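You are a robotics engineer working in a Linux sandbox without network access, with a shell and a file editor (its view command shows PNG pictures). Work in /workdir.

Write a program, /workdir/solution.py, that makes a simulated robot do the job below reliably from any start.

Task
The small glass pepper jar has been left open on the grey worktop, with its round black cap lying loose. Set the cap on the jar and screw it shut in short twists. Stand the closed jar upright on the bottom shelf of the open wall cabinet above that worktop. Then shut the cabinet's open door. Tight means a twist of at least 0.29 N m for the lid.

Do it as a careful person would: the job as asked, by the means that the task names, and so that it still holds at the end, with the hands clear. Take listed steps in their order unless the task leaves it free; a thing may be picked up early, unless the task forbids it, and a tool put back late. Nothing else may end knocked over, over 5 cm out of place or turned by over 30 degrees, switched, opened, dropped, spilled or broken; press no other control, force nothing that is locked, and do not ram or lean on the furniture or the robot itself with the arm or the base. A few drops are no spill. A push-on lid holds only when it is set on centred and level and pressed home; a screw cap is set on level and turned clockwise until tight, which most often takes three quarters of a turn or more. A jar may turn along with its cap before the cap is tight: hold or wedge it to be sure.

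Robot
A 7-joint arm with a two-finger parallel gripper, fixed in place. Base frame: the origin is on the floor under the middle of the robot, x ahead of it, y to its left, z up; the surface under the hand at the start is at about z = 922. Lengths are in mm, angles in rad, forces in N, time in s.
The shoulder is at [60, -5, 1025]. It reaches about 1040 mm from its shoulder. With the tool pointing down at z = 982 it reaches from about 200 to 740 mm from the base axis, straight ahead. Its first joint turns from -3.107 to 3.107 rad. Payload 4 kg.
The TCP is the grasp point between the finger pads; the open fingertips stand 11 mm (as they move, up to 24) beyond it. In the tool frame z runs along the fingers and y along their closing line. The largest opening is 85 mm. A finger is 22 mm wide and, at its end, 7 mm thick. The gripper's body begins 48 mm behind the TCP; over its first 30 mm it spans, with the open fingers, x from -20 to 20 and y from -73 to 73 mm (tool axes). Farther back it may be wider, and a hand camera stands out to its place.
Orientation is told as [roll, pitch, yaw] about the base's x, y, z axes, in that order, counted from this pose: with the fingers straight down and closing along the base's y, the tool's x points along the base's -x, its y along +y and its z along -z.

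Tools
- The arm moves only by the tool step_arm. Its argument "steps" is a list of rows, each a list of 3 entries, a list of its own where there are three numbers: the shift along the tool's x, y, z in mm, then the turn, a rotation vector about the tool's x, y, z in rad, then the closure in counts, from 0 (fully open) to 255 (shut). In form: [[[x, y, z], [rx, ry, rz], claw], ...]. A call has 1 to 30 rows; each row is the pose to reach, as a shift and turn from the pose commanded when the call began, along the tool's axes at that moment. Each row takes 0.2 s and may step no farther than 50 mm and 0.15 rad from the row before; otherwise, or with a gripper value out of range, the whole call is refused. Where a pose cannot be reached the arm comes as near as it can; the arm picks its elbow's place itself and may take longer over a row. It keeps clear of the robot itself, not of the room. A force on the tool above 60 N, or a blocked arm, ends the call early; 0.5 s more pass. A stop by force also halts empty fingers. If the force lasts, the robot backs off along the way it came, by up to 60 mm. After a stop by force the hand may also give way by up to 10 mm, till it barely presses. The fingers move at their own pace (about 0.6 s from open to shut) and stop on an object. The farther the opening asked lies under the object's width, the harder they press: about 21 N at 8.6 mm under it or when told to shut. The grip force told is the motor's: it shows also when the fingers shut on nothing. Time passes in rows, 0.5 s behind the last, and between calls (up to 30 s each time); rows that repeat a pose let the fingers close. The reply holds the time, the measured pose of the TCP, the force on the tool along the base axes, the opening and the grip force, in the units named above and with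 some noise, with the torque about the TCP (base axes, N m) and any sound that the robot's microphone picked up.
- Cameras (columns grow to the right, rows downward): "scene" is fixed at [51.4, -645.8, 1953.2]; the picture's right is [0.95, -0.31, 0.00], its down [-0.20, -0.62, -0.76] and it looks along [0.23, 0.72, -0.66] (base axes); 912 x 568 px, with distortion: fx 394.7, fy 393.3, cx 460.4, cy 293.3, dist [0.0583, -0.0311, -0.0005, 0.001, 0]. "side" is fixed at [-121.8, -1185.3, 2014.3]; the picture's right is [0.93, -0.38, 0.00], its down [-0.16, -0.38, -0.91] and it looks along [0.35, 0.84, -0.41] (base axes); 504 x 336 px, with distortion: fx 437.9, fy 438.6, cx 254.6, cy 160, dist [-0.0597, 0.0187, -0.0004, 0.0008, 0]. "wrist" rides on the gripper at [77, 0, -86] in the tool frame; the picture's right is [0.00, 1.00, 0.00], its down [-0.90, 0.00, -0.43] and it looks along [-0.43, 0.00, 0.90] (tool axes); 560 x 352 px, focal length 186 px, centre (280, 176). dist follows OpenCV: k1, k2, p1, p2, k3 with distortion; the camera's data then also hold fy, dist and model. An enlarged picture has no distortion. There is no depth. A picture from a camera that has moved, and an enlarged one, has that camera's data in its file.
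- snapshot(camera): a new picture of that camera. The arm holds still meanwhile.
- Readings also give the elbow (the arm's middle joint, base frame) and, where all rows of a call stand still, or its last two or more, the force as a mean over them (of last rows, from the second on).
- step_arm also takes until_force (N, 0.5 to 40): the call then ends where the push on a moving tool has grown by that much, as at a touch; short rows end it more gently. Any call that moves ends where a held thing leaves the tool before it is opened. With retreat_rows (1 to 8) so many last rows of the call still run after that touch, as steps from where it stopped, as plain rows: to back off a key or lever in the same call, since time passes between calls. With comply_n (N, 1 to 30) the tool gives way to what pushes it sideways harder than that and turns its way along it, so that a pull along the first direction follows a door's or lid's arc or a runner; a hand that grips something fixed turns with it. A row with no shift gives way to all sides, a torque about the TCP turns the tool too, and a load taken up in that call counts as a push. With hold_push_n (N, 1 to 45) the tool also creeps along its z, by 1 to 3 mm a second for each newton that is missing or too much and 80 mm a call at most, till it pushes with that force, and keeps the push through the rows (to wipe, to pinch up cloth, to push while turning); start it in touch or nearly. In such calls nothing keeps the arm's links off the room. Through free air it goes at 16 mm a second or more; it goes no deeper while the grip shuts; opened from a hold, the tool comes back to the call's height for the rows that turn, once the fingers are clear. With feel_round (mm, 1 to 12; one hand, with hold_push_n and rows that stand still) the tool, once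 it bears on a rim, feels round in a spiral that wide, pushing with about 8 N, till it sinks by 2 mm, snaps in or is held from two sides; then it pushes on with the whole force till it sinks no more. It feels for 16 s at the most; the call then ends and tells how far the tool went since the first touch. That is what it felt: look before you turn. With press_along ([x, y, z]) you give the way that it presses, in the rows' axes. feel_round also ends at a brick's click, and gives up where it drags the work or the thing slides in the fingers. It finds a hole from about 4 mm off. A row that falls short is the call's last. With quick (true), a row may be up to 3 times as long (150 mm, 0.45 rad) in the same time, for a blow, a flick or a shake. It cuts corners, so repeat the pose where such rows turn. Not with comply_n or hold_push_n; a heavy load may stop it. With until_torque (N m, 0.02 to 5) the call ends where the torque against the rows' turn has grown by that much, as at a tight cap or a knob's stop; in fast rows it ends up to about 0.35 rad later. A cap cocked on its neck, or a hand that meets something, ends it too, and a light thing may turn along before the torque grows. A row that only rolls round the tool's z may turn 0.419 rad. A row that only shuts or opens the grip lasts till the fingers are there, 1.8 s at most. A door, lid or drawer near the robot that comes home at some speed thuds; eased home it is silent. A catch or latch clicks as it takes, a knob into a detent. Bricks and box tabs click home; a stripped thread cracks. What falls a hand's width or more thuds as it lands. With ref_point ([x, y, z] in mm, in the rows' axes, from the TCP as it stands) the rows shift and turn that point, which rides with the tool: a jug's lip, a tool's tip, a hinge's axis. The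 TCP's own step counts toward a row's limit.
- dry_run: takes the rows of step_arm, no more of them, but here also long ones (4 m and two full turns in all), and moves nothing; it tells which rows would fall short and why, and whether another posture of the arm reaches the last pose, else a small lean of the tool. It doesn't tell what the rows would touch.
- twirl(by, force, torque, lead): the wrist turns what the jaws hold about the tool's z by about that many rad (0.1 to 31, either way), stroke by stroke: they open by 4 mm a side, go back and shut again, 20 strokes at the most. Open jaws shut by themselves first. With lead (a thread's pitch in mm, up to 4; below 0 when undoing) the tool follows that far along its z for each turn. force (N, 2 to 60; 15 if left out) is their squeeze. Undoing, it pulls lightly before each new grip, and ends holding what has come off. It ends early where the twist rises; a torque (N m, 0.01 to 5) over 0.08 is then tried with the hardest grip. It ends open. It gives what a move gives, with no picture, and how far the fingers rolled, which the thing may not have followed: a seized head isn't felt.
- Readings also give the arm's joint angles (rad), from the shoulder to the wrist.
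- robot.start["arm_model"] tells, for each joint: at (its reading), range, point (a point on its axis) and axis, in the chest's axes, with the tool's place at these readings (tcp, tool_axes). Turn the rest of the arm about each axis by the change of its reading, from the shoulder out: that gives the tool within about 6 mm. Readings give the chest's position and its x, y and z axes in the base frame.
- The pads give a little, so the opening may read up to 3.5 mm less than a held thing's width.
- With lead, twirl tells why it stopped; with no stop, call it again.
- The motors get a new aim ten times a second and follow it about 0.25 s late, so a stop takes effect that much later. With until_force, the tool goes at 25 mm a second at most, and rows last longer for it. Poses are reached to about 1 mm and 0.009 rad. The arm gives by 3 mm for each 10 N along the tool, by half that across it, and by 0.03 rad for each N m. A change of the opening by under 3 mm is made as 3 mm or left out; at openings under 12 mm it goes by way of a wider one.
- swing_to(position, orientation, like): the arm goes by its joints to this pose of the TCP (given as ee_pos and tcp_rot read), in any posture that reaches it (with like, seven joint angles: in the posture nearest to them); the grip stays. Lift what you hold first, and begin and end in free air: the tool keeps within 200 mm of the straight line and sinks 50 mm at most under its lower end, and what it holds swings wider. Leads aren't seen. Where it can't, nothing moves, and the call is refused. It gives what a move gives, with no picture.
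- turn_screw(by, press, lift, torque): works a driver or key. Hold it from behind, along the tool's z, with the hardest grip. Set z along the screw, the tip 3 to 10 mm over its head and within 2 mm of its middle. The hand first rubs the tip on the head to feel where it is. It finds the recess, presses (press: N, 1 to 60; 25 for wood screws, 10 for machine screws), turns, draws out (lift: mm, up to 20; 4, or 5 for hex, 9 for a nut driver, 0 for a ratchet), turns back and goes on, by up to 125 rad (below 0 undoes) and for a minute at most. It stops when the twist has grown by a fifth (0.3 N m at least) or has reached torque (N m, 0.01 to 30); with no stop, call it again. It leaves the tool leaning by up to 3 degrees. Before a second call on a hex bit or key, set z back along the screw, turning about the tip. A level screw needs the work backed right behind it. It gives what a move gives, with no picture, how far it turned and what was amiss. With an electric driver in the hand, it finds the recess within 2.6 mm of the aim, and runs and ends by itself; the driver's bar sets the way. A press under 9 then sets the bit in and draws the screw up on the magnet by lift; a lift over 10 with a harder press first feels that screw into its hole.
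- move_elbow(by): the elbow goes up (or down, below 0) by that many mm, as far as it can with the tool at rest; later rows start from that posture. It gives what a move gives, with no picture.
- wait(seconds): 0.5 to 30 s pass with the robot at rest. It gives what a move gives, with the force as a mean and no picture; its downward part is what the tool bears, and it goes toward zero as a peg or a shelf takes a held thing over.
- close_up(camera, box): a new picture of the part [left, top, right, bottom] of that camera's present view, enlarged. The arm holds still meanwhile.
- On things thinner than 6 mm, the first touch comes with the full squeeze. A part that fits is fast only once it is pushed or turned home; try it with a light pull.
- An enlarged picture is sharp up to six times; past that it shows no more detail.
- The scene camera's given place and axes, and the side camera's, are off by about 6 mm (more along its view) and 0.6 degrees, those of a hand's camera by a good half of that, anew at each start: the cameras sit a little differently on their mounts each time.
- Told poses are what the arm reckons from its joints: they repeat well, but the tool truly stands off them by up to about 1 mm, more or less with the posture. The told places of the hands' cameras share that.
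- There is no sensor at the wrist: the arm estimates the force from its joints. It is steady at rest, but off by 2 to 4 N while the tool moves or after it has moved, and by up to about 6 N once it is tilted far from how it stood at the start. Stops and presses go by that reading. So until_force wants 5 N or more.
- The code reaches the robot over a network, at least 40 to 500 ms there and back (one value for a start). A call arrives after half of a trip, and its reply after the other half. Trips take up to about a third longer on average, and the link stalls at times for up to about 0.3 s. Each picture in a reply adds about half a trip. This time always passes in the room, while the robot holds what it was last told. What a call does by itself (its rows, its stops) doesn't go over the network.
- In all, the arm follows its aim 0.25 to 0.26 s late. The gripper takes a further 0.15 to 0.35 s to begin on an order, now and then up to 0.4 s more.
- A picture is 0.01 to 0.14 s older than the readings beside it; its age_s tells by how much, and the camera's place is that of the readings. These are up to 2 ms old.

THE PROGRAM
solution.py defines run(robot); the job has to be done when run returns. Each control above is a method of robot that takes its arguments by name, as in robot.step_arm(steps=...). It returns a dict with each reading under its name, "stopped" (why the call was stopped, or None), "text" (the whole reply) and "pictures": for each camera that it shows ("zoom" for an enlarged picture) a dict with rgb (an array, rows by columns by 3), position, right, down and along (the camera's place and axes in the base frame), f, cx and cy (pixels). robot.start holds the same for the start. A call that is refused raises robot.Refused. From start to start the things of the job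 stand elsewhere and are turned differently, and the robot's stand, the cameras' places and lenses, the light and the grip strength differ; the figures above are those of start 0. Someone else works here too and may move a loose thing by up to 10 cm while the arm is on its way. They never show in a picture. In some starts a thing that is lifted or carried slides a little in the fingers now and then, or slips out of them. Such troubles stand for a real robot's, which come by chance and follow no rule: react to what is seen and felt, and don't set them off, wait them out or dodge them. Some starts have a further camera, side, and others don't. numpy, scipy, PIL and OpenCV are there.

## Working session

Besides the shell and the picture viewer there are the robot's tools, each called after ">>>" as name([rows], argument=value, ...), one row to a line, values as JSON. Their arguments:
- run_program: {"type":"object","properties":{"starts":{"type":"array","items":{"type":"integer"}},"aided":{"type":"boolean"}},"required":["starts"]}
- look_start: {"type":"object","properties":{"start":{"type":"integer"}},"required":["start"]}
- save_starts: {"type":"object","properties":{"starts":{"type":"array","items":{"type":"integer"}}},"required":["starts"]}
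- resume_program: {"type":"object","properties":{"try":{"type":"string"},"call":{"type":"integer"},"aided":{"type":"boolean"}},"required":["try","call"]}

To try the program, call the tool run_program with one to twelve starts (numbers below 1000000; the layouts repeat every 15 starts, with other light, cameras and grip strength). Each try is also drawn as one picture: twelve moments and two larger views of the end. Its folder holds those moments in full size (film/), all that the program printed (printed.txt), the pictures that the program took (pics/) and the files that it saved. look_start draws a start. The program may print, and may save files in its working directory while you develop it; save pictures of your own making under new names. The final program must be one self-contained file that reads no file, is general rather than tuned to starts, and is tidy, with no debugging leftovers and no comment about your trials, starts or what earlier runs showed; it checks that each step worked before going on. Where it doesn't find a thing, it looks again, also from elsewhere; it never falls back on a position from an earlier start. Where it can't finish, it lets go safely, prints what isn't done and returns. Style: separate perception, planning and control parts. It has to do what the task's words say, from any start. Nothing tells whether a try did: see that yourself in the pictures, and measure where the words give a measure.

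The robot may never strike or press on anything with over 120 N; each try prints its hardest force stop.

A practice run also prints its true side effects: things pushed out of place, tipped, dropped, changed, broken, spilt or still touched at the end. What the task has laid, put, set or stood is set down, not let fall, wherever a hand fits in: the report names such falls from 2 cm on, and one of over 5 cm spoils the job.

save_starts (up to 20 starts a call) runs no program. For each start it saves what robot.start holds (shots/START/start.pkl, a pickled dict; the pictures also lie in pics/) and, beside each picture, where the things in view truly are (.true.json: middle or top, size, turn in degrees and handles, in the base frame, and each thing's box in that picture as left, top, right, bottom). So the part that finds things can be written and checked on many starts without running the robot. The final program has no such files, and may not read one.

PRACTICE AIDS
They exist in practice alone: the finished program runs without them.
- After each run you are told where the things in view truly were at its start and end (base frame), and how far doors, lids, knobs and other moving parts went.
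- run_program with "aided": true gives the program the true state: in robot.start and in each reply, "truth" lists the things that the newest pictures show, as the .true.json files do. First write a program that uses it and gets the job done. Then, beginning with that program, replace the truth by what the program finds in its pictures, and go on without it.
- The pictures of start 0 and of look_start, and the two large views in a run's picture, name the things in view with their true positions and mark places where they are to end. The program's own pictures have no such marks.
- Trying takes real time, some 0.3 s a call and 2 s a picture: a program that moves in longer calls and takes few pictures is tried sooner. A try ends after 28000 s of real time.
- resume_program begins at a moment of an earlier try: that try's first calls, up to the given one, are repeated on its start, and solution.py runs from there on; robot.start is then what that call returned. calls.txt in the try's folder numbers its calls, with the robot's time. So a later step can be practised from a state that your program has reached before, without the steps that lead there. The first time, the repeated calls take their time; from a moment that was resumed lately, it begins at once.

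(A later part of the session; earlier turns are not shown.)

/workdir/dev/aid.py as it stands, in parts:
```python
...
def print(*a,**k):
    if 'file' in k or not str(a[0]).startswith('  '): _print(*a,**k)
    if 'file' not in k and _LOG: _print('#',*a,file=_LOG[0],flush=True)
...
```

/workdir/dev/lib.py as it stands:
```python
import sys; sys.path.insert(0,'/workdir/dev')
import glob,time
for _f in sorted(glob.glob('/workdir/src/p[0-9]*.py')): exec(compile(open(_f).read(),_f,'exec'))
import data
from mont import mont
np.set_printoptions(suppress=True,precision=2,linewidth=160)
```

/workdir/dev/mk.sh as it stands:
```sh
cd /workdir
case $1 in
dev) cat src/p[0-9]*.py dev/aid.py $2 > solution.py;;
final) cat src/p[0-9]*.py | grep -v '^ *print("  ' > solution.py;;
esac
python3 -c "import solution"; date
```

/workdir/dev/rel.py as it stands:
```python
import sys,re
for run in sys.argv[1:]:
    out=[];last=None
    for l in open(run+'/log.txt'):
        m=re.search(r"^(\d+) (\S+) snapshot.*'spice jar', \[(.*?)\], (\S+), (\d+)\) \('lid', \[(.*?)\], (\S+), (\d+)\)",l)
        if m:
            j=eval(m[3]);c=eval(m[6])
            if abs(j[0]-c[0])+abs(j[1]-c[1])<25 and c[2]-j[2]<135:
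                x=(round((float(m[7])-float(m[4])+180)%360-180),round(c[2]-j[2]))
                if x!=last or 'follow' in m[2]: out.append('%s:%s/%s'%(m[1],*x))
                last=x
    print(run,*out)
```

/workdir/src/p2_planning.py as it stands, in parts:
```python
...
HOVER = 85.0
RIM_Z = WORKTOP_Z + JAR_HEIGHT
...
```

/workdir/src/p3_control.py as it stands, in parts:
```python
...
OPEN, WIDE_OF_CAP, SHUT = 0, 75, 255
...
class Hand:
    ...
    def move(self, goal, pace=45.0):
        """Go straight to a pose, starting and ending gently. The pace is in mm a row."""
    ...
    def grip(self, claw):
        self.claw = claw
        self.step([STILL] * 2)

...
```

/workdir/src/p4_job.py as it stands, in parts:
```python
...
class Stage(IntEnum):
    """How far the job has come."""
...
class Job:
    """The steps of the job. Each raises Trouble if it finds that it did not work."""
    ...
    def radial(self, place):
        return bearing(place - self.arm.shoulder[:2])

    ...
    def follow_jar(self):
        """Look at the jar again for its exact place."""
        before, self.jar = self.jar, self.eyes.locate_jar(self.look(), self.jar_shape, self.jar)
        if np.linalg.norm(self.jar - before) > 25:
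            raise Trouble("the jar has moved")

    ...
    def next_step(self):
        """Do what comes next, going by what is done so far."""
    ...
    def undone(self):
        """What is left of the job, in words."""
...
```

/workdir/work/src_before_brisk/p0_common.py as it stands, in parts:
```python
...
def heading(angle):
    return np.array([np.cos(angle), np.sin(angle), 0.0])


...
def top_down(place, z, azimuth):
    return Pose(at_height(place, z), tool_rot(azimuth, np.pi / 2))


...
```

>>> run_program(starts=[400,401,402,403,404,405,406,407], aided=true)

```text
start 400: the program ran to its end; ended at 384 s after 211 calls; force stops 0; side effects: none; picture: runs/053_start400/film.png
truly, at the start (base frame, mm): spice jar middle [590.0, -315.0, 972.0], turned 143.0 degrees; near wall cabinet left door middle [448.0, 237.0, 1748.0], turned to 90.0 degrees (shut 0.0, open 100.0); lid middle [550.0, -100.0, 931.0], turned 0.0 degrees; near base cabinet drawer middle [612.0, -48.0, 772.0], slid to 0.0 (shut 0.0, open 360.0)
truly, at the end (base frame, mm): spice jar middle [829.0, -44.0, 1432.0], turned 165.0 degrees; near wall cabinet left door middle [734.0, -31.0, 1748.0], turned to -0.0 degrees (shut 0.0, open 100.0); lid middle [829.0, -44.0, 1477.0], turned 125.0 degrees
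truly, parts that move: near wall cabinet left door turns from 0 (shut) to 100 (open) degrees: 90 at the start, 0 to 90 on the way, -0 at the end; near base cabinet drawer slides from 0 (shut) to 360 (open) mm: 0 at the start, 0 to 0 on the way, 0 at the end; impact driver chuck turns from 0 (shut) to 360 (open) degrees: 0 at the start, 0 to 0 on the way, 0 at the end
The job is done.

start 401: the program ran to its end; ended at 331 s after 223 calls; force stops 0; side effects: none; picture: runs/053_start401/film.png
truly, at the start (base frame, mm): spice jar middle [651.0, -155.0, 972.0], turned -127.0 degrees; near wall cabinet left door middle [448.0, 237.0, 1748.0], turned to 90.0 degrees (shut 0.0, open 100.0); lid middle [550.0, -100.0, 931.0], turned 0.0 degrees; near base cabinet drawer middle [612.0, -48.0, 772.0], slid to 0.0 (shut 0.0, open 360.0)
truly, at the end (base frame, mm): spice jar middle [824.0, -52.0, 1432.0], turned -110.0 degrees; near wall cabinet left door middle [734.0, -31.0, 1748.0], turned to -0.0 degrees (shut 0.0, open 100.0); lid middle [824.0, -52.0, 1477.0], turned 129.0 degrees
truly, parts that move: near wall cabinet left door turns from 0 (shut) to 100 (open) degrees: 90 at the start, -0 to 90 on the way, -0 at the end; near base cabinet drawer slides from 0 (shut) to 360 (open) mm: 0 at the start, 0 to 0 on the way, 0 at the end
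The job is done.

start 402: the program ran to its end; ended at 447 s after 237 calls; force stops 0; side effects: none; picture: runs/053_start402/film.png
truly, at the start (base frame, mm): spice jar middle [566.0, -532.0, 972.0], turned 67.0 degrees; near wall cabinet left door middle [591.0, -43.0, 1748.0], turned to 90.0 degrees (shut 0.0, open 100.0); lid middle [424.0, -354.0, 931.0], turned -45.0 degrees; range oven dial middle [596.0, 101.0, 852.0], turned to 0.0 degrees (shut 0.0, open 260.0)
truly, at the end (base frame, mm): spice jar middle [657.0, -510.0, 1432.0], turned 65.0 degrees; near wall cabinet left door middle [603.0, -434.0, 1748.0], turned to -0.0 degrees (shut 0.0, open 100.0); lid middle [657.0, -510.0, 1477.0], turned 72.0 degrees
truly, parts that move: near wall cabinet left door turns from 0 (shut) to 100 (open) degrees: 90 at the start, 0 to 90 on the way, -0 at the end; range oven dial turns from 0 (shut) to 260 (open) degrees: 0 at the start, 0 to 0 on the way, 0 at the end; near base cabinet drawer slides from 0 (shut) to 360 (open) mm: 0 at the start, 0 to 0 on the way, 0 at the end; impact driver chuck turns from 0 (shut) to 360 (open) degrees: 0 at the start, 0 to 0 on the way, 0 at the end; screw organiser lid turns from 0 (shut) to 100 (open) degrees: -0 at the start, -0 to -0 on the way, -0 at the end
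Trouble: stopped in row 4: the held thing left the tool; the commanded pose is now the measured one
The job is done.

start 403: the program ran to its end; ended at 336 s after 216 calls; force stops 0; side effects: none; picture: runs/053_start403/film.png
truly, at the start (base frame, mm): spice jar middle [627.0, -355.0, 972.0], turned 54.0 degrees; near wall cabinet left door middle [448.0, 237.0, 1748.0], turned to 90.0 degrees (shut 0.0, open 100.0); lid middle [550.0, -100.0, 931.0], turned 0.0 degrees; near base cabinet drawer middle [612.0, -48.0, 772.0], slid to 0.0 (shut 0.0, open 360.0)
truly, at the end (base frame, mm): spice jar middle [830.0, -44.0, 1432.0], turned 77.0 degrees; near wall cabinet left door middle [734.0, -31.0, 1748.0], turned to -0.0 degrees (shut 0.0, open 100.0); lid middle [830.0, -44.0, 1477.0], turned 126.0 degrees
truly, parts that move: near wall cabinet left door turns from 0 (shut) to 100 (open) degrees: 90 at the start, -0 to 90 on the way, -0 at the end; near base cabinet drawer slides from 0 (shut) to 360 (open) mm: 0 at the start, 0 to 0 on the way, 0 at the end; impact driver chuck turns from 0 (shut) to 360 (open) degrees: 0 at the start, 0 to 0 on the way, 0 at the end
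The job is done.

start 404: the program ran to its end; ended at 336 s after 213 calls; force stops 0; side effects: none; picture: runs/053_start404/film.png
truly, at the start (base frame, mm): spice jar middle [581.0, -282.0, 972.0], turned 179.0 degrees; near wall cabinet left door middle [448.0, 237.0, 1748.0], turned to 90.0 degrees (shut 0.0, open 100.0); lid middle [550.0, -100.0, 931.0], turned 0.0 degrees; near base cabinet drawer middle [612.0, -48.0, 772.0], slid to 0.0 (shut 0.0, open 360.0)
truly, at the end (base frame, mm): spice jar middle [832.0, -46.0, 1432.0], turned -162.0 degrees; near wall cabinet left door middle [734.0, -31.0, 1748.0], turned to -0.0 degrees (shut 0.0, open 100.0); lid middle [832.0, -46.0, 1477.0], turned 127.0 degrees
truly, parts that move: near wall cabinet left door turns from 0 (shut) to 100 (open) degrees: 90 at the start, 0 to 90 on the way, -0 at the end; near base cabinet drawer slides from 0 (shut) to 360 (open) mm: 0 at the start, 0 to 0 on the way, 0 at the end; impact driver chuck turns from 0 (shut) to 360 (open) degrees: 0 at the start, 0 to 0 on the way, 0 at the end
The job is done.

start 405: the program ran to its end; ended at 351 s after 215 calls; force stops 0; side effects: none; picture: runs/053_start405/film.png
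truly, at the start (base frame, mm): spice jar middle [615.0, -54.0, 972.0], turned -155.0 degrees; near wall cabinet bottom shelf top [898.0, -308.0, 1382.0], turned -90.0 degrees; near wall cabinet left door middle [448.0, 237.0, 1748.0], turned to 90.0 degrees (shut 0.0, open 100.0); lid middle [550.0, -100.0, 931.0], turned 0.0 degrees; near base cabinet drawer middle [612.0, -48.0, 772.0], slid to 0.0 (shut 0.0, open 360.0)
truly, at the end (base frame, mm): spice jar middle [828.0, -39.0, 1432.0], turned -152.0 degrees; near wall cabinet left door middle [734.0, -31.0, 1748.0], turned to -0.0 degrees (shut 0.0, open 100.0); lid middle [828.0, -39.0, 1477.0], turned 126.0 degrees
truly, parts that move: near wall cabinet left door turns from 0 (shut) to 100 (open) degrees: 90 at the start, -0 to 90 on the way, -0 at the end; near base cabinet drawer slides from 0 (shut) to 360 (open) mm: 0 at the start, 0 to 0 on the way, 0 at the end
The job is done.

start 406: the program ran to its end; ended at 334 s after 217 calls; force stops 0; side effects: none; picture: runs/053_start406/film.png
truly, at the start (base frame, mm): spice jar middle [709.0, -438.0, 972.0], turned -138.0 degrees; near wall cabinet left door middle [498.0, 187.0, 1748.0], turned to 90.0 degrees (shut 0.0, open 100.0); lid middle [600.0, -150.0, 931.0], turned 0.0 degrees; range oven dial middle [400.0, 293.0, 852.0], turned to 0.0 degrees (shut 0.0, open 260.0)
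truly, at the end (base frame, mm): spice jar middle [883.0, -103.0, 1432.0], turned -130.0 degrees; near wall cabinet left door middle [784.0, -81.0, 1748.0], turned to -0.0 degrees (shut 0.0, open 100.0); lid middle [883.0, -103.0, 1477.0], turned 124.0 degrees
truly, parts that move: near wall cabinet left door turns from 0 (shut) to 100 (open) degrees: 90 at the start, 0 to 90 on the way, -0 at the end; range oven dial turns from 0 (shut) to 260 (open) degrees: 0 at the start, 0 to 0 on the way, 0 at the end; impact driver chuck turns from 0 (shut) to 360 (open) degrees: 0 at the start, 0 to 0 on the way, 0 at the end; impact driver trigger slides from 0 (shut) to 7 (open) mm: -0 at the start, -0 to -0 on the way, -0 at the end; impact driver direction switch turns from 0 (shut) to 50 (open) degrees: 0 at the start, 0 to 0 on the way, 0 at the end; near base cabinet drawer slides from 0 (shut) to 360 (open) mm: 0 at the start, 0 to 0 on the way, 0 at the end; near wall cabinet right door turns from 0 (shut) to 100 (open) degrees: 0 at the start, 0 to 0 on the way, 0 at the end
The job is done.

start 407: the program ran to its end; ended at 368 s after 226 calls; force stops 0; side effects: none; picture: runs/053_start407/film.png
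truly, at the start (base frame, mm): spice jar middle [693.0, -249.0, 972.0], turned -29.0 degrees; near wall cabinet left door middle [398.0, 287.0, 1748.0], turned to 90.0 degrees (shut 0.0, open 100.0); lid middle [500.0, -50.0, 931.0], turned 0.0 degrees; near base cabinet drawer middle [562.0, 2.0, 772.0], slid to 0.0 (shut 0.0, open 360.0)
truly, at the end (base frame, mm): spice jar middle [774.0, 2.0, 1432.0], turned -15.0 degrees; near wall cabinet left door middle [684.0, 19.0, 1748.0], turned to -0.0 degrees (shut 0.0, open 100.0); lid middle [774.0, 2.0, 1477.0], turned 123.0 degrees
truly, parts that move: near wall cabinet left door turns from 0 (shut) to 100 (open) degrees: 90 at the start, -0 to 90 on the way, -0 at the end; near base cabinet drawer slides from 0 (shut) to 360 (open) mm: 0 at the start, 0 to 0 on the way, 0 at the end; impact driver chuck turns from 0 (shut) to 360 (open) degrees: 0 at the start, 0 to 0 on the way, 0 at the end
Trouble: stopped in row 3: the held thing left the tool; the commanded pose is now the measured one
The job is done.
```

```bash
cd /workdir; python3 dev/rel.py runs/053_*/ ; for r in runs/053_*; do echo $r; grep -E "^# +(tested|twisted|Trouble|door True|door False|hook)" $r/log.txt | cut -c1-110 | tr '\n' ';'; echo; done; cat /tmp/sw.py
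```

```text
runs/053_start400/ 47:-134/120 77:-19/45 98:-27/45 116:-34/45 136:-34/45 155:-40/45 180:-40/45
runs/053_start401/ 45:148/121 53:144/124 83:-102/45 103:-115/45 121:-118/45 141:-119/45 161:-121/45 185:-122/45 187:-122/45 199:-121/45
runs/053_start402/ 46:-85/123 76:27/45 96:20/45 115:15/45 135:10/45 156:8/45 182:8/45 194:7/45 203:7/45
runs/053_start403/ 50:-47/119 80:70/45 100:59/45 120:54/45 139:53/45 159:49/45 183:50/45 185:50/45 197:49/45
runs/053_start404/ 48:-166/119 78:-51/45 98:-65/45 118:-68/45 137:-68/45 157:-71/45 182:-71/45
runs/053_start405/ 48:-176/121 78:-61/45 97:-70/45 117:-75/45 138:-79/45 159:-83/45 184:-83/45 190:-82/45
runs/053_start406/ 46:159/111 76:-86/45 95:-99/45 115:-99/45 135:-102/45 155:-106/45 177:-107/45 179:-107/45 191:-106/45
runs/053_start407/ 45:42/120 75:158/45 94:145/45 113:139/45 133:139/45 152:137/45 177:137/45 194:137/45 200:138/44 206:138/45
runs/053_start400
#   hook True 1034.2 [ 0.  0. 24.];#   twisted [ 1.4  0.7 48.1];#   twisted [ 1.3 -2.2 48. ];#   twisted [ 1.8  1.3 53. ];#   twisted [ 2.5 -0.1 49. ];#   tested True [-1.2  0.5  4.5];#   door True 2.085700885937577 1;
runs/053_start401
#   hook True 1042.0 [ 0.  0. 24.];#   hook True 1030.9 [ 0.93  0.   19.97];#   twisted [-1.1 -1.5 50.2];#   twisted [ 0.9  0.  49.6];#   twisted [-0.1 -0.9 50.6];#   twisted [ 3.5 -1.5 51.6];#   tested True [-1.3 -0.4  3.4];#   door True -6.3328636413994 1;
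runs/053_start402
#   hook True 1029.7 [ 0.58  0.   20.67];#   twisted [ 0.8 -0.6 49.4];#   twisted [-1.5 -1.  48.8];#   twisted [ 0.8  0.8 50.7];#   twisted [-1.4 -0.9 52. ];#   tested True [-2.   0.9  2.9];# Trouble: stopped in row 4: the held thing left the tool; the commanded pose is now the measured one;#   door True -2.221448992914289 1;
runs/053_start403
#   hook True 1034.9 [ 0.  0. 24.];#   twisted [ 0.3 -0.9 50.5];#   twisted [-0.6 -0.7 51.6];#   twisted [ 1.7 -2.7 48.7];#   twisted [ 1.5 -0.7 50.2];#   tested True [-3.2 -1.2  4.2];#   door True 2.167667930063085 1;
runs/053_start404
#   hook True 1035.0 [ 0.  0. 24.];#   twisted [ 0.5 -1.8 49.1];#   twisted [ 2.1 -1.  52.1];#   twisted [ 1.   0.9 50.7];#   twisted [ 1.2 -0.8 51. ];#   tested True [-2.   1.5  6.7];#   door True 6.378831867894725 1;
runs/053_start405
#   hook True 1033.4 [ 0.  0. 24.];#   twisted [-2.8  1.2 49.5];#   twisted [-1.3  0.1 52.4];#   twisted [ 0.4  0.5 52.9];#   twisted [ 0.6  1.1 50.7];#   tested True [-3.4  2.   4.8];#   door True -0.5200616474595731 1;
runs/053_start406
#   hook True 1043.7 [ 0.06  0.   32.74];#   twisted [-1.4  0.1 51.2];#   twisted [-0.9  0.6 50.4];#   twisted [ 1.3  0.1 51.9];#   twisted [ 6.4 -0.8 48.3];#   tested True [0.7 0.  4.4];#   door True 6.30491277964594 1;
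runs/053_start407
#   hook True 1034.2 [ 0.  0. 24.];#   twisted [-0.2 -0.7 51.4];#   twisted [ 1.4 -0.6 50.9];#   twisted [ 0.4  0.3 51.9];#   twisted [ 3.2 -2.7 49.6];#   tested True [-0.4  0.1  3.5];# Trouble: stopped in row 3: the held thing left the tool; the commanded pose is now the measured one;#   door True -3.073684083548568 1;
import sys,re; sys.path.insert(0,'/workdir/dev')
from lib import *
arm=Kinematics(data.load(11))
rows=[]
for f in sorted(glob.glob('/workdir/runs/0[2345]*/log.txt')):
    prev=None
    for l in open(f):
        m=re.search(r' q \[(.*?)\]',l)
        if not m: continue
        q=np.array(m[1].split(),float); w=re.search(r'want \[(.*?)\]',l)
        if w and prev is not None and len(w[1].split())==7:
            w=np.array(w[1].split(),float)
            J=arm.joints(w); Jg=arm.joints(q)
            ax=(J[2]-J[0])/np.linalg.norm(J[2]-J[0]); e=J[1]-J[0]; e-=ax*(e@ax); u=UP-ax*ax[2]
            sw=np.arctan2(np.cross(u,e)@ax,u@e)
            path=arm.forward(np.linspace(prev,w,20))[0]
            rows.append((f.split('/')[-2],l.split()[0],np.linalg.norm(J[1]-Jg[1]),np.abs(q-w).max(),sw,J[1][2],J[2][2],J[3][2],Jg[1][2],min(path[0,2],path[-1,2])-path[:,2].min(),w,q))
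        prev=q
print(len(rows))
for r in rows:
    if r[2]>15 or r[3]>0.25: print(r[0],r[1],'d %.0f dq %.2f sw %.2f elbow %.0f wrist %.0f tcp %.0f got elbow %.0f sink %.0f'%r[2:10],r[10],r[11][:3])
ok=np.array([r[2:10] for r in rows if r[2]<=15]); print('ok: swivel range',np.percentile(np.abs(ok[:,2]),[50,90,99,100]),'sink',ok[:,7].max())
print('ok low elbows'); 
for r in sorted([r for r in rows if r[2]<=15],key=lambda r:r[5])[:25:2]: print(r[0],r[1],'d %.0f dq %.2f sw %.2f elbow %.0f wrist %.0f tcp %.0f got elbow %.0f sink %.0f'%r[2:10],r[10])
print('------')
sel=[r for r in rows if r[10][0]>0.25 and r[10][2]>0.45 and r[0]>'029']
for r in sorted(sel,key=lambda r:(r[2]>40,r[10][3])):
    J=arm.joints(r[10]); print(r[0][:12],r[1].rjust(3),'d %3.0f sw %.2f el %.0f wr %.0f tcp'%(r[2],r[4],r[5],r[6]),J[3].round(0),r[10])
```

```bash
cd /workdir; for r in runs/053_start402 runs/053_start407; do echo $r; n=$(grep -n "Trouble" $r/log.txt | head -1 | cut -d: -f1); sed -n "$((n-8)),$((n+22))p" $r/log.txt | cut -c1-210; done; sed -i 's#0\[2345\]\*#05[3-9]*#' /tmp/sw.py; python3 /tmp/sw.py | sed -n '1,/ok low/p' | cut -c1-220
```

```text
runs/053_start402
181 shelve_jar/take_jar/move t 308.7 p [268.0, -446.9, 1009.0] F [-0.6, 2.9, -0.3] M [0.09, -0.23, -0.36] w 85.3 0.0 q [-2.5   0.98 -1.11  2.25  1.4  -0.49 -0.08]  
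182 follow_jar/look/look snapshot wrist ('spice jar', [336.0, -480.0, 972.0], 84.0, 0) ('lid', [336.0, -480.0, 1017.0], 92.0, 0) 90.0
#     spot 2 0.91
183 follow_jar/locate_jar/look_closer close_up wrist ('spice jar', [336.0, -480.0, 972.0], 84.0, 0) ('lid', [336.0, -480.0, 1017.0], 92.0, 0) 90.0
#   jar [ 331.99 -478.31  922.  ] 0.83
184 shelve_jar/take_jar/move t 311.7 p [332.0, -478.5, 983.7] F [0.4, 3.2, 0.3] M [0.06, -0.07, -0.36] w 85.3 0.0 q [-2.23  1.   -0.99  2.18  1.1  -0.57  0.16]  
185 take_jar/grasp/grip t 314.1 p [332.0, -478.3, 983.7] F [0.2, 3.1, 0.3] M [0.05, -0.08, -0.36] w 42.2 42.6 q [-2.23  1.   -0.99  2.18  1.1  -0.57  0.16]  mean force: [0.33, 3.15, 0.28]
186 shelve_jar/carry/move t 315.8 p [335.7, -480.0, 1044.9] F [-0.2, 1.8, -1.3] M [0.02, -0.29, -0.12] w 31.3 0.1 q [-2.31  0.9  -1.15  2.14  1.16 -0.45 -0.04]  stopped in row 4: the held thing left the tool; t
# Trouble: stopped in row 4: the held thing left the tool; the commanded pose is now the measured one
187 next_step/withdraw/grip t 317.9 p [335.7, -480.0, 1045.0] F [-0.1, 1.8, -1.4] M [0.01, -0.29, -0.13] w 85.3 0.1 q [-2.31  0.9  -1.15  2.14  1.16 -0.45 -0.04]  mean force: [-0.18, 1.8, -1.35]
188 next_step/withdraw/move t 319.8 p [268.9, -447.7, 1069.3] F [0.4, 2.1, -1.1] M [0.04, -0.3, -0.2] w 85.3 0.1 q [-2.61  0.93 -1.35  2.2   1.57 -0.34 -0.4 ]  
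189 next_step/withdraw/move t 321.1 p [269.8, -448.1, 1107.4] F [-0.8, 2.0, -1.2] M [-0.02, -0.28, -0.18] w 85.3 0.1 q [-2.65  0.83 -1.41  2.15  1.74 -0.38 -0.68]  
190 swing/swing_part/swing t 326.7 p [232.8, -582.1, 1181.6] F [0.1, 0.7, -3.2] M [-0.22, -0.14, 0.11] w 85.3 0.1 q [-1.99  0.16 -0.77  1.85  0.83  0.09 -0.49] want [-1.97  0.16 -0.75  1.86  0.88  0.08 -0.55] 
191 swing/swing_part/swing t 329.6 p [234.3, -502.9, 1173.8] F [-2.7, 2.3, -1.0] M [-0.22, -0.3, 0.35] w 85.3 0.1 q [-1.41 -0.   -0.35  1.84  0.68  0.53 -0.43] want [-1.27 -0.01 -0.22  1.85  0.69  0.53 -0.44] 
192 swing/swing_part/swing t 332.8 p [217.1, -388.6, 1160.7] F [-0.6, 1.2, -2.0] M [-0.21, -0.03, 0.14] w 85.3 0.0 q [-0.57 -0.17  0.31  1.83  0.5   0.97 -0.33] want [-0.57 -0.17  0.31  1.83  0.5   0.98 -0.32] 
193 swing/swing_part/swing t 334.9 p [247.1, -308.9, 1200.8] F [-1.5, 1.6, -0.9] M [-0.24, -0.17, 0.01] w 85.3 0.0 q [-0.14 -0.45  0.6   1.8   0.28  1.1  -0.04] want [-0.12 -0.45  0.61  1.8   0.29  1.1  -0.06] 
#   begin [-0.12 -0.45  0.61  1.8   0.29  1.1  -0.06] [-0.14 -0.45  0.6   1.8   0.28  1.1  -0.04] -1
194 survey/look/look snapshot wrist ('spice jar', [336.0, -480.0, 972.0], 84.0, 0) ('lid', [336.0, -480.0, 1017.0], 91.0, 0) 90.0
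195 next_step/survey/move t 337.3 p [337.6, -215.6, 1198.9] F [-1.1, 0.2, -0.3] M [0.02, -0.19, 0.08] w 85.3 0.1 q [-0.21 -0.35  0.19  1.82  0.31  1.1  -0.42]  
196 survey/look/look snapshot wrist ('spice jar', [336.0, -480.0, 972.0], 84.0, 0) ('lid', [336.0, -480.0, 1017.0], 91.0, 0) 90.0
#   closed [ 335.16 -477.81  922.  ] 0.92 [ 333.77 -502.42  922.  ] 1.5707963267948966 0.52
#   survey [ 335.16 -477.81] None [ 790.25 -231.82    0.  ] -0.7871428571428573 4
197 swing/swing_part/swing t 347.8 p [417.8, -364.9, 1242.6] F [-0.7, 2.3, -0.7] M [-0.12, -0.2, 0.01] w 85.3 0.0 q [-0.61 -0.14  0.    1.83  0.63  0.54 -0.42] want [-0.65 -0.14 -0.02  1.84  0.62  0.52 -0.41] 
198 swing/swing_part/swing t 350.5 p [383.3, -500.0, 1261.9] F [-0.6, 2.3, -1.8] M [-0.15, -0.3, -0.02] w 85.3 0.1 q [-1.11  0.   -0.13  1.86  1.    0.03 -0.43] want [-1.36  0.01 -0.38  1.85  1.07  0.04 -0.49] 
199 swing/swing_part/swing t 353.8 p [306.2, -546.1, 1226.2] F [-0.9, 0.9, -0.8] M [0.09, -0.3, 0.08] w 85.3 0.1 q [-1.99  0.14 -0.63  1.87  1.49 -0.47 -0.56] want [-2.08  0.16 -0.74  1.87  1.52 -0.45 -0.57] 
200 swing/swing_part/swing t 356.0 p [267.4, -445.0, 1103.5] F [-0.6, 1.7, -1.4] M [-0.01, -0.33, -0.09] w 85.3 0.1 q [-2.48  0.53 -0.95  2.17  1.59 -0.83 -0.6 ] want [-2.51  0.55 -0.99  2.16  1.6  -0.8  -0.61]
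#   begin [-2.51  0.55 -0.99  2.16  1.6  -0.8  -0.61] [-2.48  0.53 -0.95  2.17  1.59 -0.83 -0.6 ] -4
201 take_jar/look/look snapshot wrist ('spice jar', [336.0, -480.0, 972.0], 84.0, 0) ('lid', [336.0, -480.0, 1017.0], 91.0, 0) 90.0
#     spot 2 0.9
202 shelve_jar/take_jar/move t 358.2 p [267.0, -444.6, 1008.8] F [-1.1, 1.5, 0.3] M [0.13, -0.17, -0.01] w 85.3 0.0 q [-2.37  0.8  -0.83  2.25  1.43 -0.77 -0.16]  
203 follow_jar/look/look snapshot wrist ('spice jar', [336.0, -480.0, 972.0], 84.0, 0) ('lid', [336.0, -480.0, 1017.0], 91.0, 0) 90.0
runs/053_start407
176 shelve_jar/take_jar/move t 256.6 p [460.8, -267.0, 1008.5] F [2.4, -0.7, 4.9] M [-0.12, 0.57, 0.19] w 84.8 0.0 q [-1.9   0.86 -0.94  2.27  1.43 -0.68 -0.13]  
177 follow_jar/look/look snapshot wrist ('spice jar', [535.0, -261.0, 972.0], -11.0, 0) ('lid', [535.0, -261.0, 1017.0], 126.0, 0) 90.0
#     spot 2 0.9
178 follow_jar/locate_jar/look_closer close_up wrist ('spice jar', [535.0, -261.0, 972.0], -11.0, 0) ('lid', [535.0, -261.0, 1017.0], 126.0, 0) 90.0
#   jar [ 531.94 -261.2   922.  ] 0.58
179 shelve_jar/take_jar/move t 258.7 p [532.1, -261.9, 984.3] F [1.7, -1.5, 4.6] M [-0.22, 0.61, 0.06] w 84.8 0.1 q [-1.65  0.93 -0.88  2.2   1.15 -0.68  0.09]  
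180 take_jar/grasp/grip t 260.7 p [532.2, -261.6, 984.4] F [1.8, -1.7, 4.5] M [-0.25, 0.57, 0.06] w 41.7 38.1 q [-1.65  0.93 -0.88  2.2   1.15 -0.68  0.09]  mean force: [1.72, -1.38, 4.46]
181 shelve_jar/carry/move t 262.1 p [535.2, -259.8, 1044.3] F [2.6, -1.9, 2.3] M [-0.15, 0.27, 0.09] w 0.0 21.3 q [-1.72  0.79 -1.01  2.17  1.22 -0.59 -0.14]  stopped in row 3: the held thing left the tool; the
# Trouble: stopped in row 3: the held thing left the tool; the commanded pose is now the measured one
182 next_step/withdraw/grip t 263.9 p [535.1, -259.8, 1044.2] F [2.8, -1.8, 2.4] M [-0.15, 0.27, 0.08] w 85.1 0.1 q [-1.72  0.79 -1.01  2.17  1.22 -0.59 -0.14]  mean force: [2.58, -1.91, 2.36]
183 next_step/withdraw/move t 265.5 p [461.4, -267.1, 1069.5] F [4.6, -1.0, 2.9] M [-0.14, 0.14, 0.14] w 85.1 0.1 q [-2.01  0.72 -1.11  2.23  1.55 -0.64 -0.43]  
184 next_step/withdraw/move t 266.7 p [462.4, -267.3, 1106.5] F [3.2, -0.6, 2.3] M [-0.22, 0.32, -0.14] w 85.1 0.1 q [-2.07  0.62 -1.16  2.18  1.64 -0.68 -0.62]  
185 swing/swing_part/swing t 270.3 p [479.4, -322.4, 1169.1] F [1.9, -1.8, 2.1] M [0.21, 0.17, -0.05] w 85.1 0.0 q [-2.17  0.65 -1.81  1.99  1.06  0.29 -0.37] want [-2.17  0.67 -1.82  1.99  1.1   0.31 -0.4 ] 
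186 swing/swing_part/swing t 274.0 p [341.2, -136.0, 1199.8] F [2.5, -1.4, 2.1] M [0.16, 0.32, -0.03] w 85.1 0.0 q [-2.27  0.72 -2.48  1.81  0.55  1.29 -0.18] want [-2.26  0.72 -2.48  1.8   0.55  1.3  -0.17] 
#   begin [-2.26  0.72 -2.48  1.8   0.55  1.3  -0.17] [-2.27  0.72 -2.48  1.81  0.55  1.29 -0.18] 1
187 survey/look/look snapshot wrist ('spice jar', [544.0, -257.0, 972.0], 0.0, 0) ('lid', [544.0, -257.0, 1017.0], 137.0, 0) 90.0
188 next_step/survey/move t 275.8 p [340.2, -6.2, 1199.6] F [1.7, -2.2, 2.4] M [0.29, 0.18, -0.02] w 85.1 0.1 q [-2.35  0.57 -2.8   1.89  0.46  1.24 -0.46]  
189 survey/look/look snapshot wrist ('spice jar', [544.0, -257.0, 972.0], 0.0, 0) ('lid', [544.0, -257.0, 1017.0], 137.0, 0) 90.0
#   closed [ 542.54 -256.63  922.  ] 0.89 [ 568.02 -278.86  922.  ] 2.0943951023931953 0.53
#   survey [ 542.54 -256.63] None [670.75 293.56   0.  ] 0.0014285714285714288 4
190 swing/swing_part/swing t 284.8 p [503.0, -241.4, 1200.6] F [2.4, 0.0, 2.2] M [-0.11, 0.22, -0.16] w 85.1 0.1 q [-2.2   0.58 -1.96  2.03  0.99  0.26 -0.49] want [-2.19  0.59 -1.97  2.03  1.04  0.27 -0.54] 
191 swing/swing_part/swing t 288.4 p [467.8, -265.0, 1104.2] F [2.9, -2.4, 4.3] M [-0.04, 0.41, 0.26] w 85.1 0.1 q [-2.02  0.6  -1.1   2.17  1.62 -0.72 -0.61] want [-2.03  0.62 -1.13  2.17  1.63 -0.69 -0.61] 
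#   begin [-2.03  0.62 -1.13  2.17  1.63 -0.69 -0.61] [-2.02  0.6  -1.1   2.17  1.62 -0.72 -0.61] -4
192 take_jar/look/look snapshot wrist ('spice jar', [544.0, -257.0, 972.0], 0.0, 0) ('lid', [544.0, -257.0, 1017.0], 137.0, 0) 90.0
#     spot 2 0.85
193 shelve_jar/take_jar/move t 289.9 p [468.3, -264.3, 1008.5] F [3.9, -0.7, 5.0] M [-0.31, 0.54, 0.05] w 85.1 0.1 q [-1.87  0.85 -0.94  2.26  1.43 -0.67 -0.14]  
194 follow_jar/look/look snapshot wrist ('spice jar', [544.0, -257.0, 972.0], 0.0, 0) ('lid', [544.0, -257.0, 1017.0], 137.0, 0) 90.0
#     spot 2 0.92
195 follow_jar/locate_jar/look_closer close_up wrist ('spice jar', [544.0, -257.0, 972.0], 0.0, 0) ('lid', [544.0, -257.0, 1017.0], 137.0, 0) 90.0
#   jar [ 540.91 -257.51  922.  ] 0.55
196 shelve_jar/take_jar/move t 292.1 p [541.2, -257.5, 984.2] F [1.8, -1.7, 4.2] M [-0.22, 0.38, 0.13] w 85.1 0.0 q [-1.62  0.92 -0.88  2.19  1.14 -0.67  0.08]  
173
053_start400 6 d 17 dq 0.06 sw 0.66 elbow 1412 wrist 1448 tcp 1147 got elbow 1418 sink 0 [-1.68  0.42 -1.54  1.44  0.3   1.48 -0.65] [-1.68  0.38 -1.48]
053_start400 11 d 17 dq 0.05 sw 0.51 elbow 1418 wrist 1340 tcp 1109 got elbow 1424 sink 1 [-1.52  0.38 -1.47  1.81  1.11  0.96 -0.89] [-1.51  0.34 -1.43]
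053_start404 12 d 17 dq 0.06 sw 0.56 elbow 1413 wrist 1362 tcp 1108 got elbow 1419 sink 0 [-1.47  0.41 -1.44  1.7   0.93  1.03 -0.94] [-1.45  0.37 -1.38]
ok: swivel range [0.22 0.94 1.38 1.38] sink 44.767313915520845
ok low elbows
```

View /workdir/runs/053_start402/film.png

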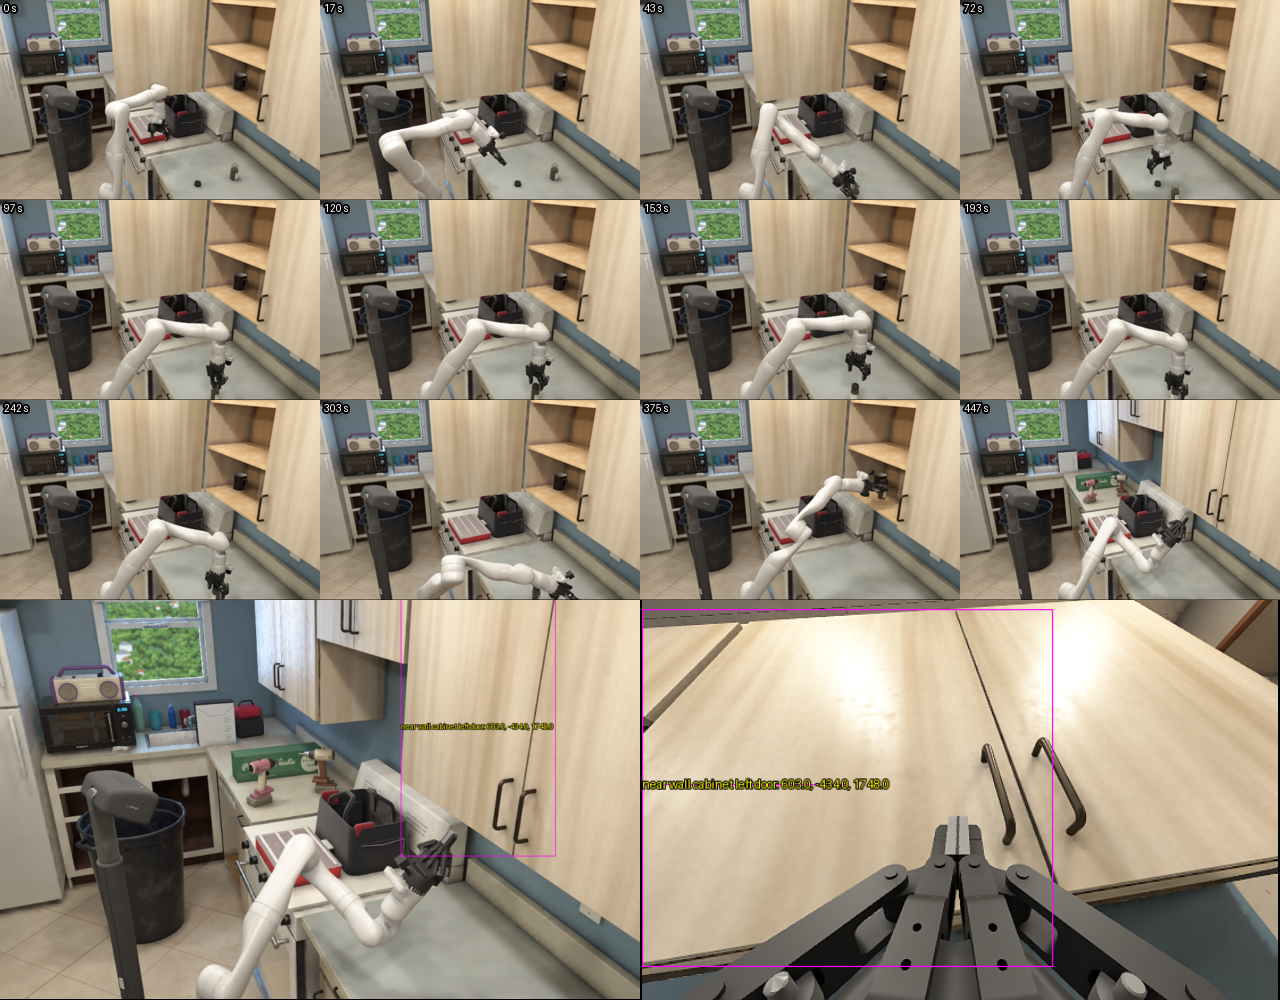

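```bash
cd /workdir; cat > /tmp/sl.py <<'E'
import glob,re
for f in sorted(glob.glob('runs/*/log.txt')):
    L=open(f).read().split('\n')
    for i,l in enumerate(L):
        if l.startswith('# Trouble') and ('left the tool' in l or 'slipped' in l):
            p=[x for x in L[:i] if not x.startswith('#')][-1]
            n=[x for x in L[i:] if 'snapshot' in x and ('spice jar' in x or "'lid'" in x)]
            print(f.split('/')[1],p.split(' F ')[0][:75],'->',n[0].split('wrist')[-1][:110] if n else None)
E
python3 /tmp/sl.py; ls runs | wc -l; ls dev
```

```text
030_start107 190 next_step/shelve_jar/move t 290.4 p [529.4, -261.0, 1044.6] ->  ('spice jar', [475.0, -209.0, 944.0], 34.0, 90) ('lid', [450.0, -172.0, 944.0], -146.0, 90) 90.0
030_start109 195 next_step/shelve_jar/move t 276.7 p [543.7, -294.8, 1044.7] ->  ('spice jar', [547.0, -295.0, 972.0], -143.0, 0) ('lid', [547.0, -295.0, 1017.0], -96.0, 0) 90.0
030_start111 140 next_step/shelve_jar/move t 229.7 p [541.0, -278.5, 1043.1] ->  ('spice jar', [546.0, -276.0, 972.0], 138.0, 0) ('lid', [546.0, -276.0, 1017.0], 22.0, 0) 90.0
034_start300 164 stand_jar_up/carry/move t 271.0 p [673.1, 35.3, 1070.2] ->  ('spice jar', [680.0, 72.0, 944.0], -107.0, 90) 90.0
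034_start310 136 shelve_jar/carry/move t 238.1 p [534.3, -292.3, 1044.8] ->  ('spice jar', [538.0, -286.0, 972.0], 22.0, 0) ('lid', [538.0, -286.0, 1017.0], -8.0, 0) 90.0
043_start307 129 shelve_jar/carry/move t 232.9 p [552.5, -240.3, 1044.1] ->  ('spice jar', [555.0, -239.0, 972.0], 13.0, 0) ('lid', [555.0, -239.0, 1017.0], -9.0, 0) 90.0
043_start307 145 shelve_jar/carry/move t 260.0 p [554.3, -241.2, 1044.1] ->  ('spice jar', [557.0, -250.0, 972.0], 15.0, 0) ('lid', [557.0, -250.0, 1017.0], -8.0, 0) 90.0
043_start309 125 shelve_jar/carry/move t 250.0 p [563.8, -242.5, 1044.2] ->  ('spice jar', [567.0, -242.0, 972.0], 104.0, 0) ('lid', [567.0, -242.0, 1017.0], -5.0, 0) 90.0
053_start402 186 shelve_jar/carry/move t 315.8 p [335.7, -480.0, 1044.9] ->  ('spice jar', [336.0, -480.0, 972.0], 84.0, 0) ('lid', [336.0, -480.0, 1017.0], 91.0, 0) 90.0
053_start407 181 shelve_jar/carry/move t 262.1 p [535.2, -259.8, 1044.3] ->  ('spice jar', [544.0, -257.0, 972.0], 0.0, 0) ('lid', [544.0, -257.0, 1017.0], 137.0, 0) 90.0
89
aid.py
base.py
data.py
e1.py
e2.py
e3.py
e4.py
e5.py
e6.py
e7.py
e8.py
e9.py
kin.py
lib.py
logs.py
mk.sh
mont.py
ortho.py
pl.py
rel.py
t1.py
t10.py
t11.py
t2.py
t3.py
t4.py
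t5.py
t6.py
t7.py
t8.py
t9.py
truth_eyes.py
v1.py
v2.py
v3.py
v4.py
v5.py
v6.py
v7.py
v8.py
v9.py
w1.py
w2.py
w3.py
w4.py
w5.py
w6.py
w7.py
x1.py
x2.py
x3.py
x4.py
x5.py
x6.py
x7.py
x8.py
y1.py
y2.py
y3.py
y4.py
z1.py
z2.py
z3.py
z4.py
z5.py
z6.py
```

```bash
cd /workdir; cat > dev/k1.py <<'E'
def _run(robot):
    job=Job(robot); troubles=0; done=False
    for _ in range(80):
        if job.stage==Stage.SCREWED and not done and job.jar is not None:
            done=True
            job.stage=Stage.TESTED; job.tight=True
            hand=job.hand
            job.follow_jar()
            key=int(robot.start['pictures']['wrist']['rgb'].sum())%1000
            ang=job.kitchen.yaw+[0.0,1.3,-1.3,2.0,-2.0,0.7,-0.7][key%7]
            print('topple toward',np.degrees(ang))
            az=job.radial(job.jar)+0.5
            hand.grip(SHUT)
            hand.move(top_down(job.jar-45*heading(ang)[:2],RIM_Z+HOVER,az))
            hand.move(top_down(job.jar-45*heading(ang)[:2],RIM_Z+8,az))
            hand.move(top_down(job.jar+15*heading(ang)[:2],RIM_Z+8,az),15)
            hand.move(top_down(job.jar+15*heading(ang)[:2],RIM_Z+HOVER,az))
            hand.grip(OPEN)
            job.jar=None
        if job.stage == Stage.SHELVED or (troubles >= 6 and not job.upset) or troubles >= 8:
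            break
        try:
            job.next_step()
        except (Trouble, robot.Refused) as trouble:
            print("Trouble:", trouble)
            job.upset, job.jar, troubles = True, None, troubles + 1
    print(job.undone())
E
bash dev/mk.sh dev dev/k1.py
```

```text
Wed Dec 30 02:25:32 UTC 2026
```

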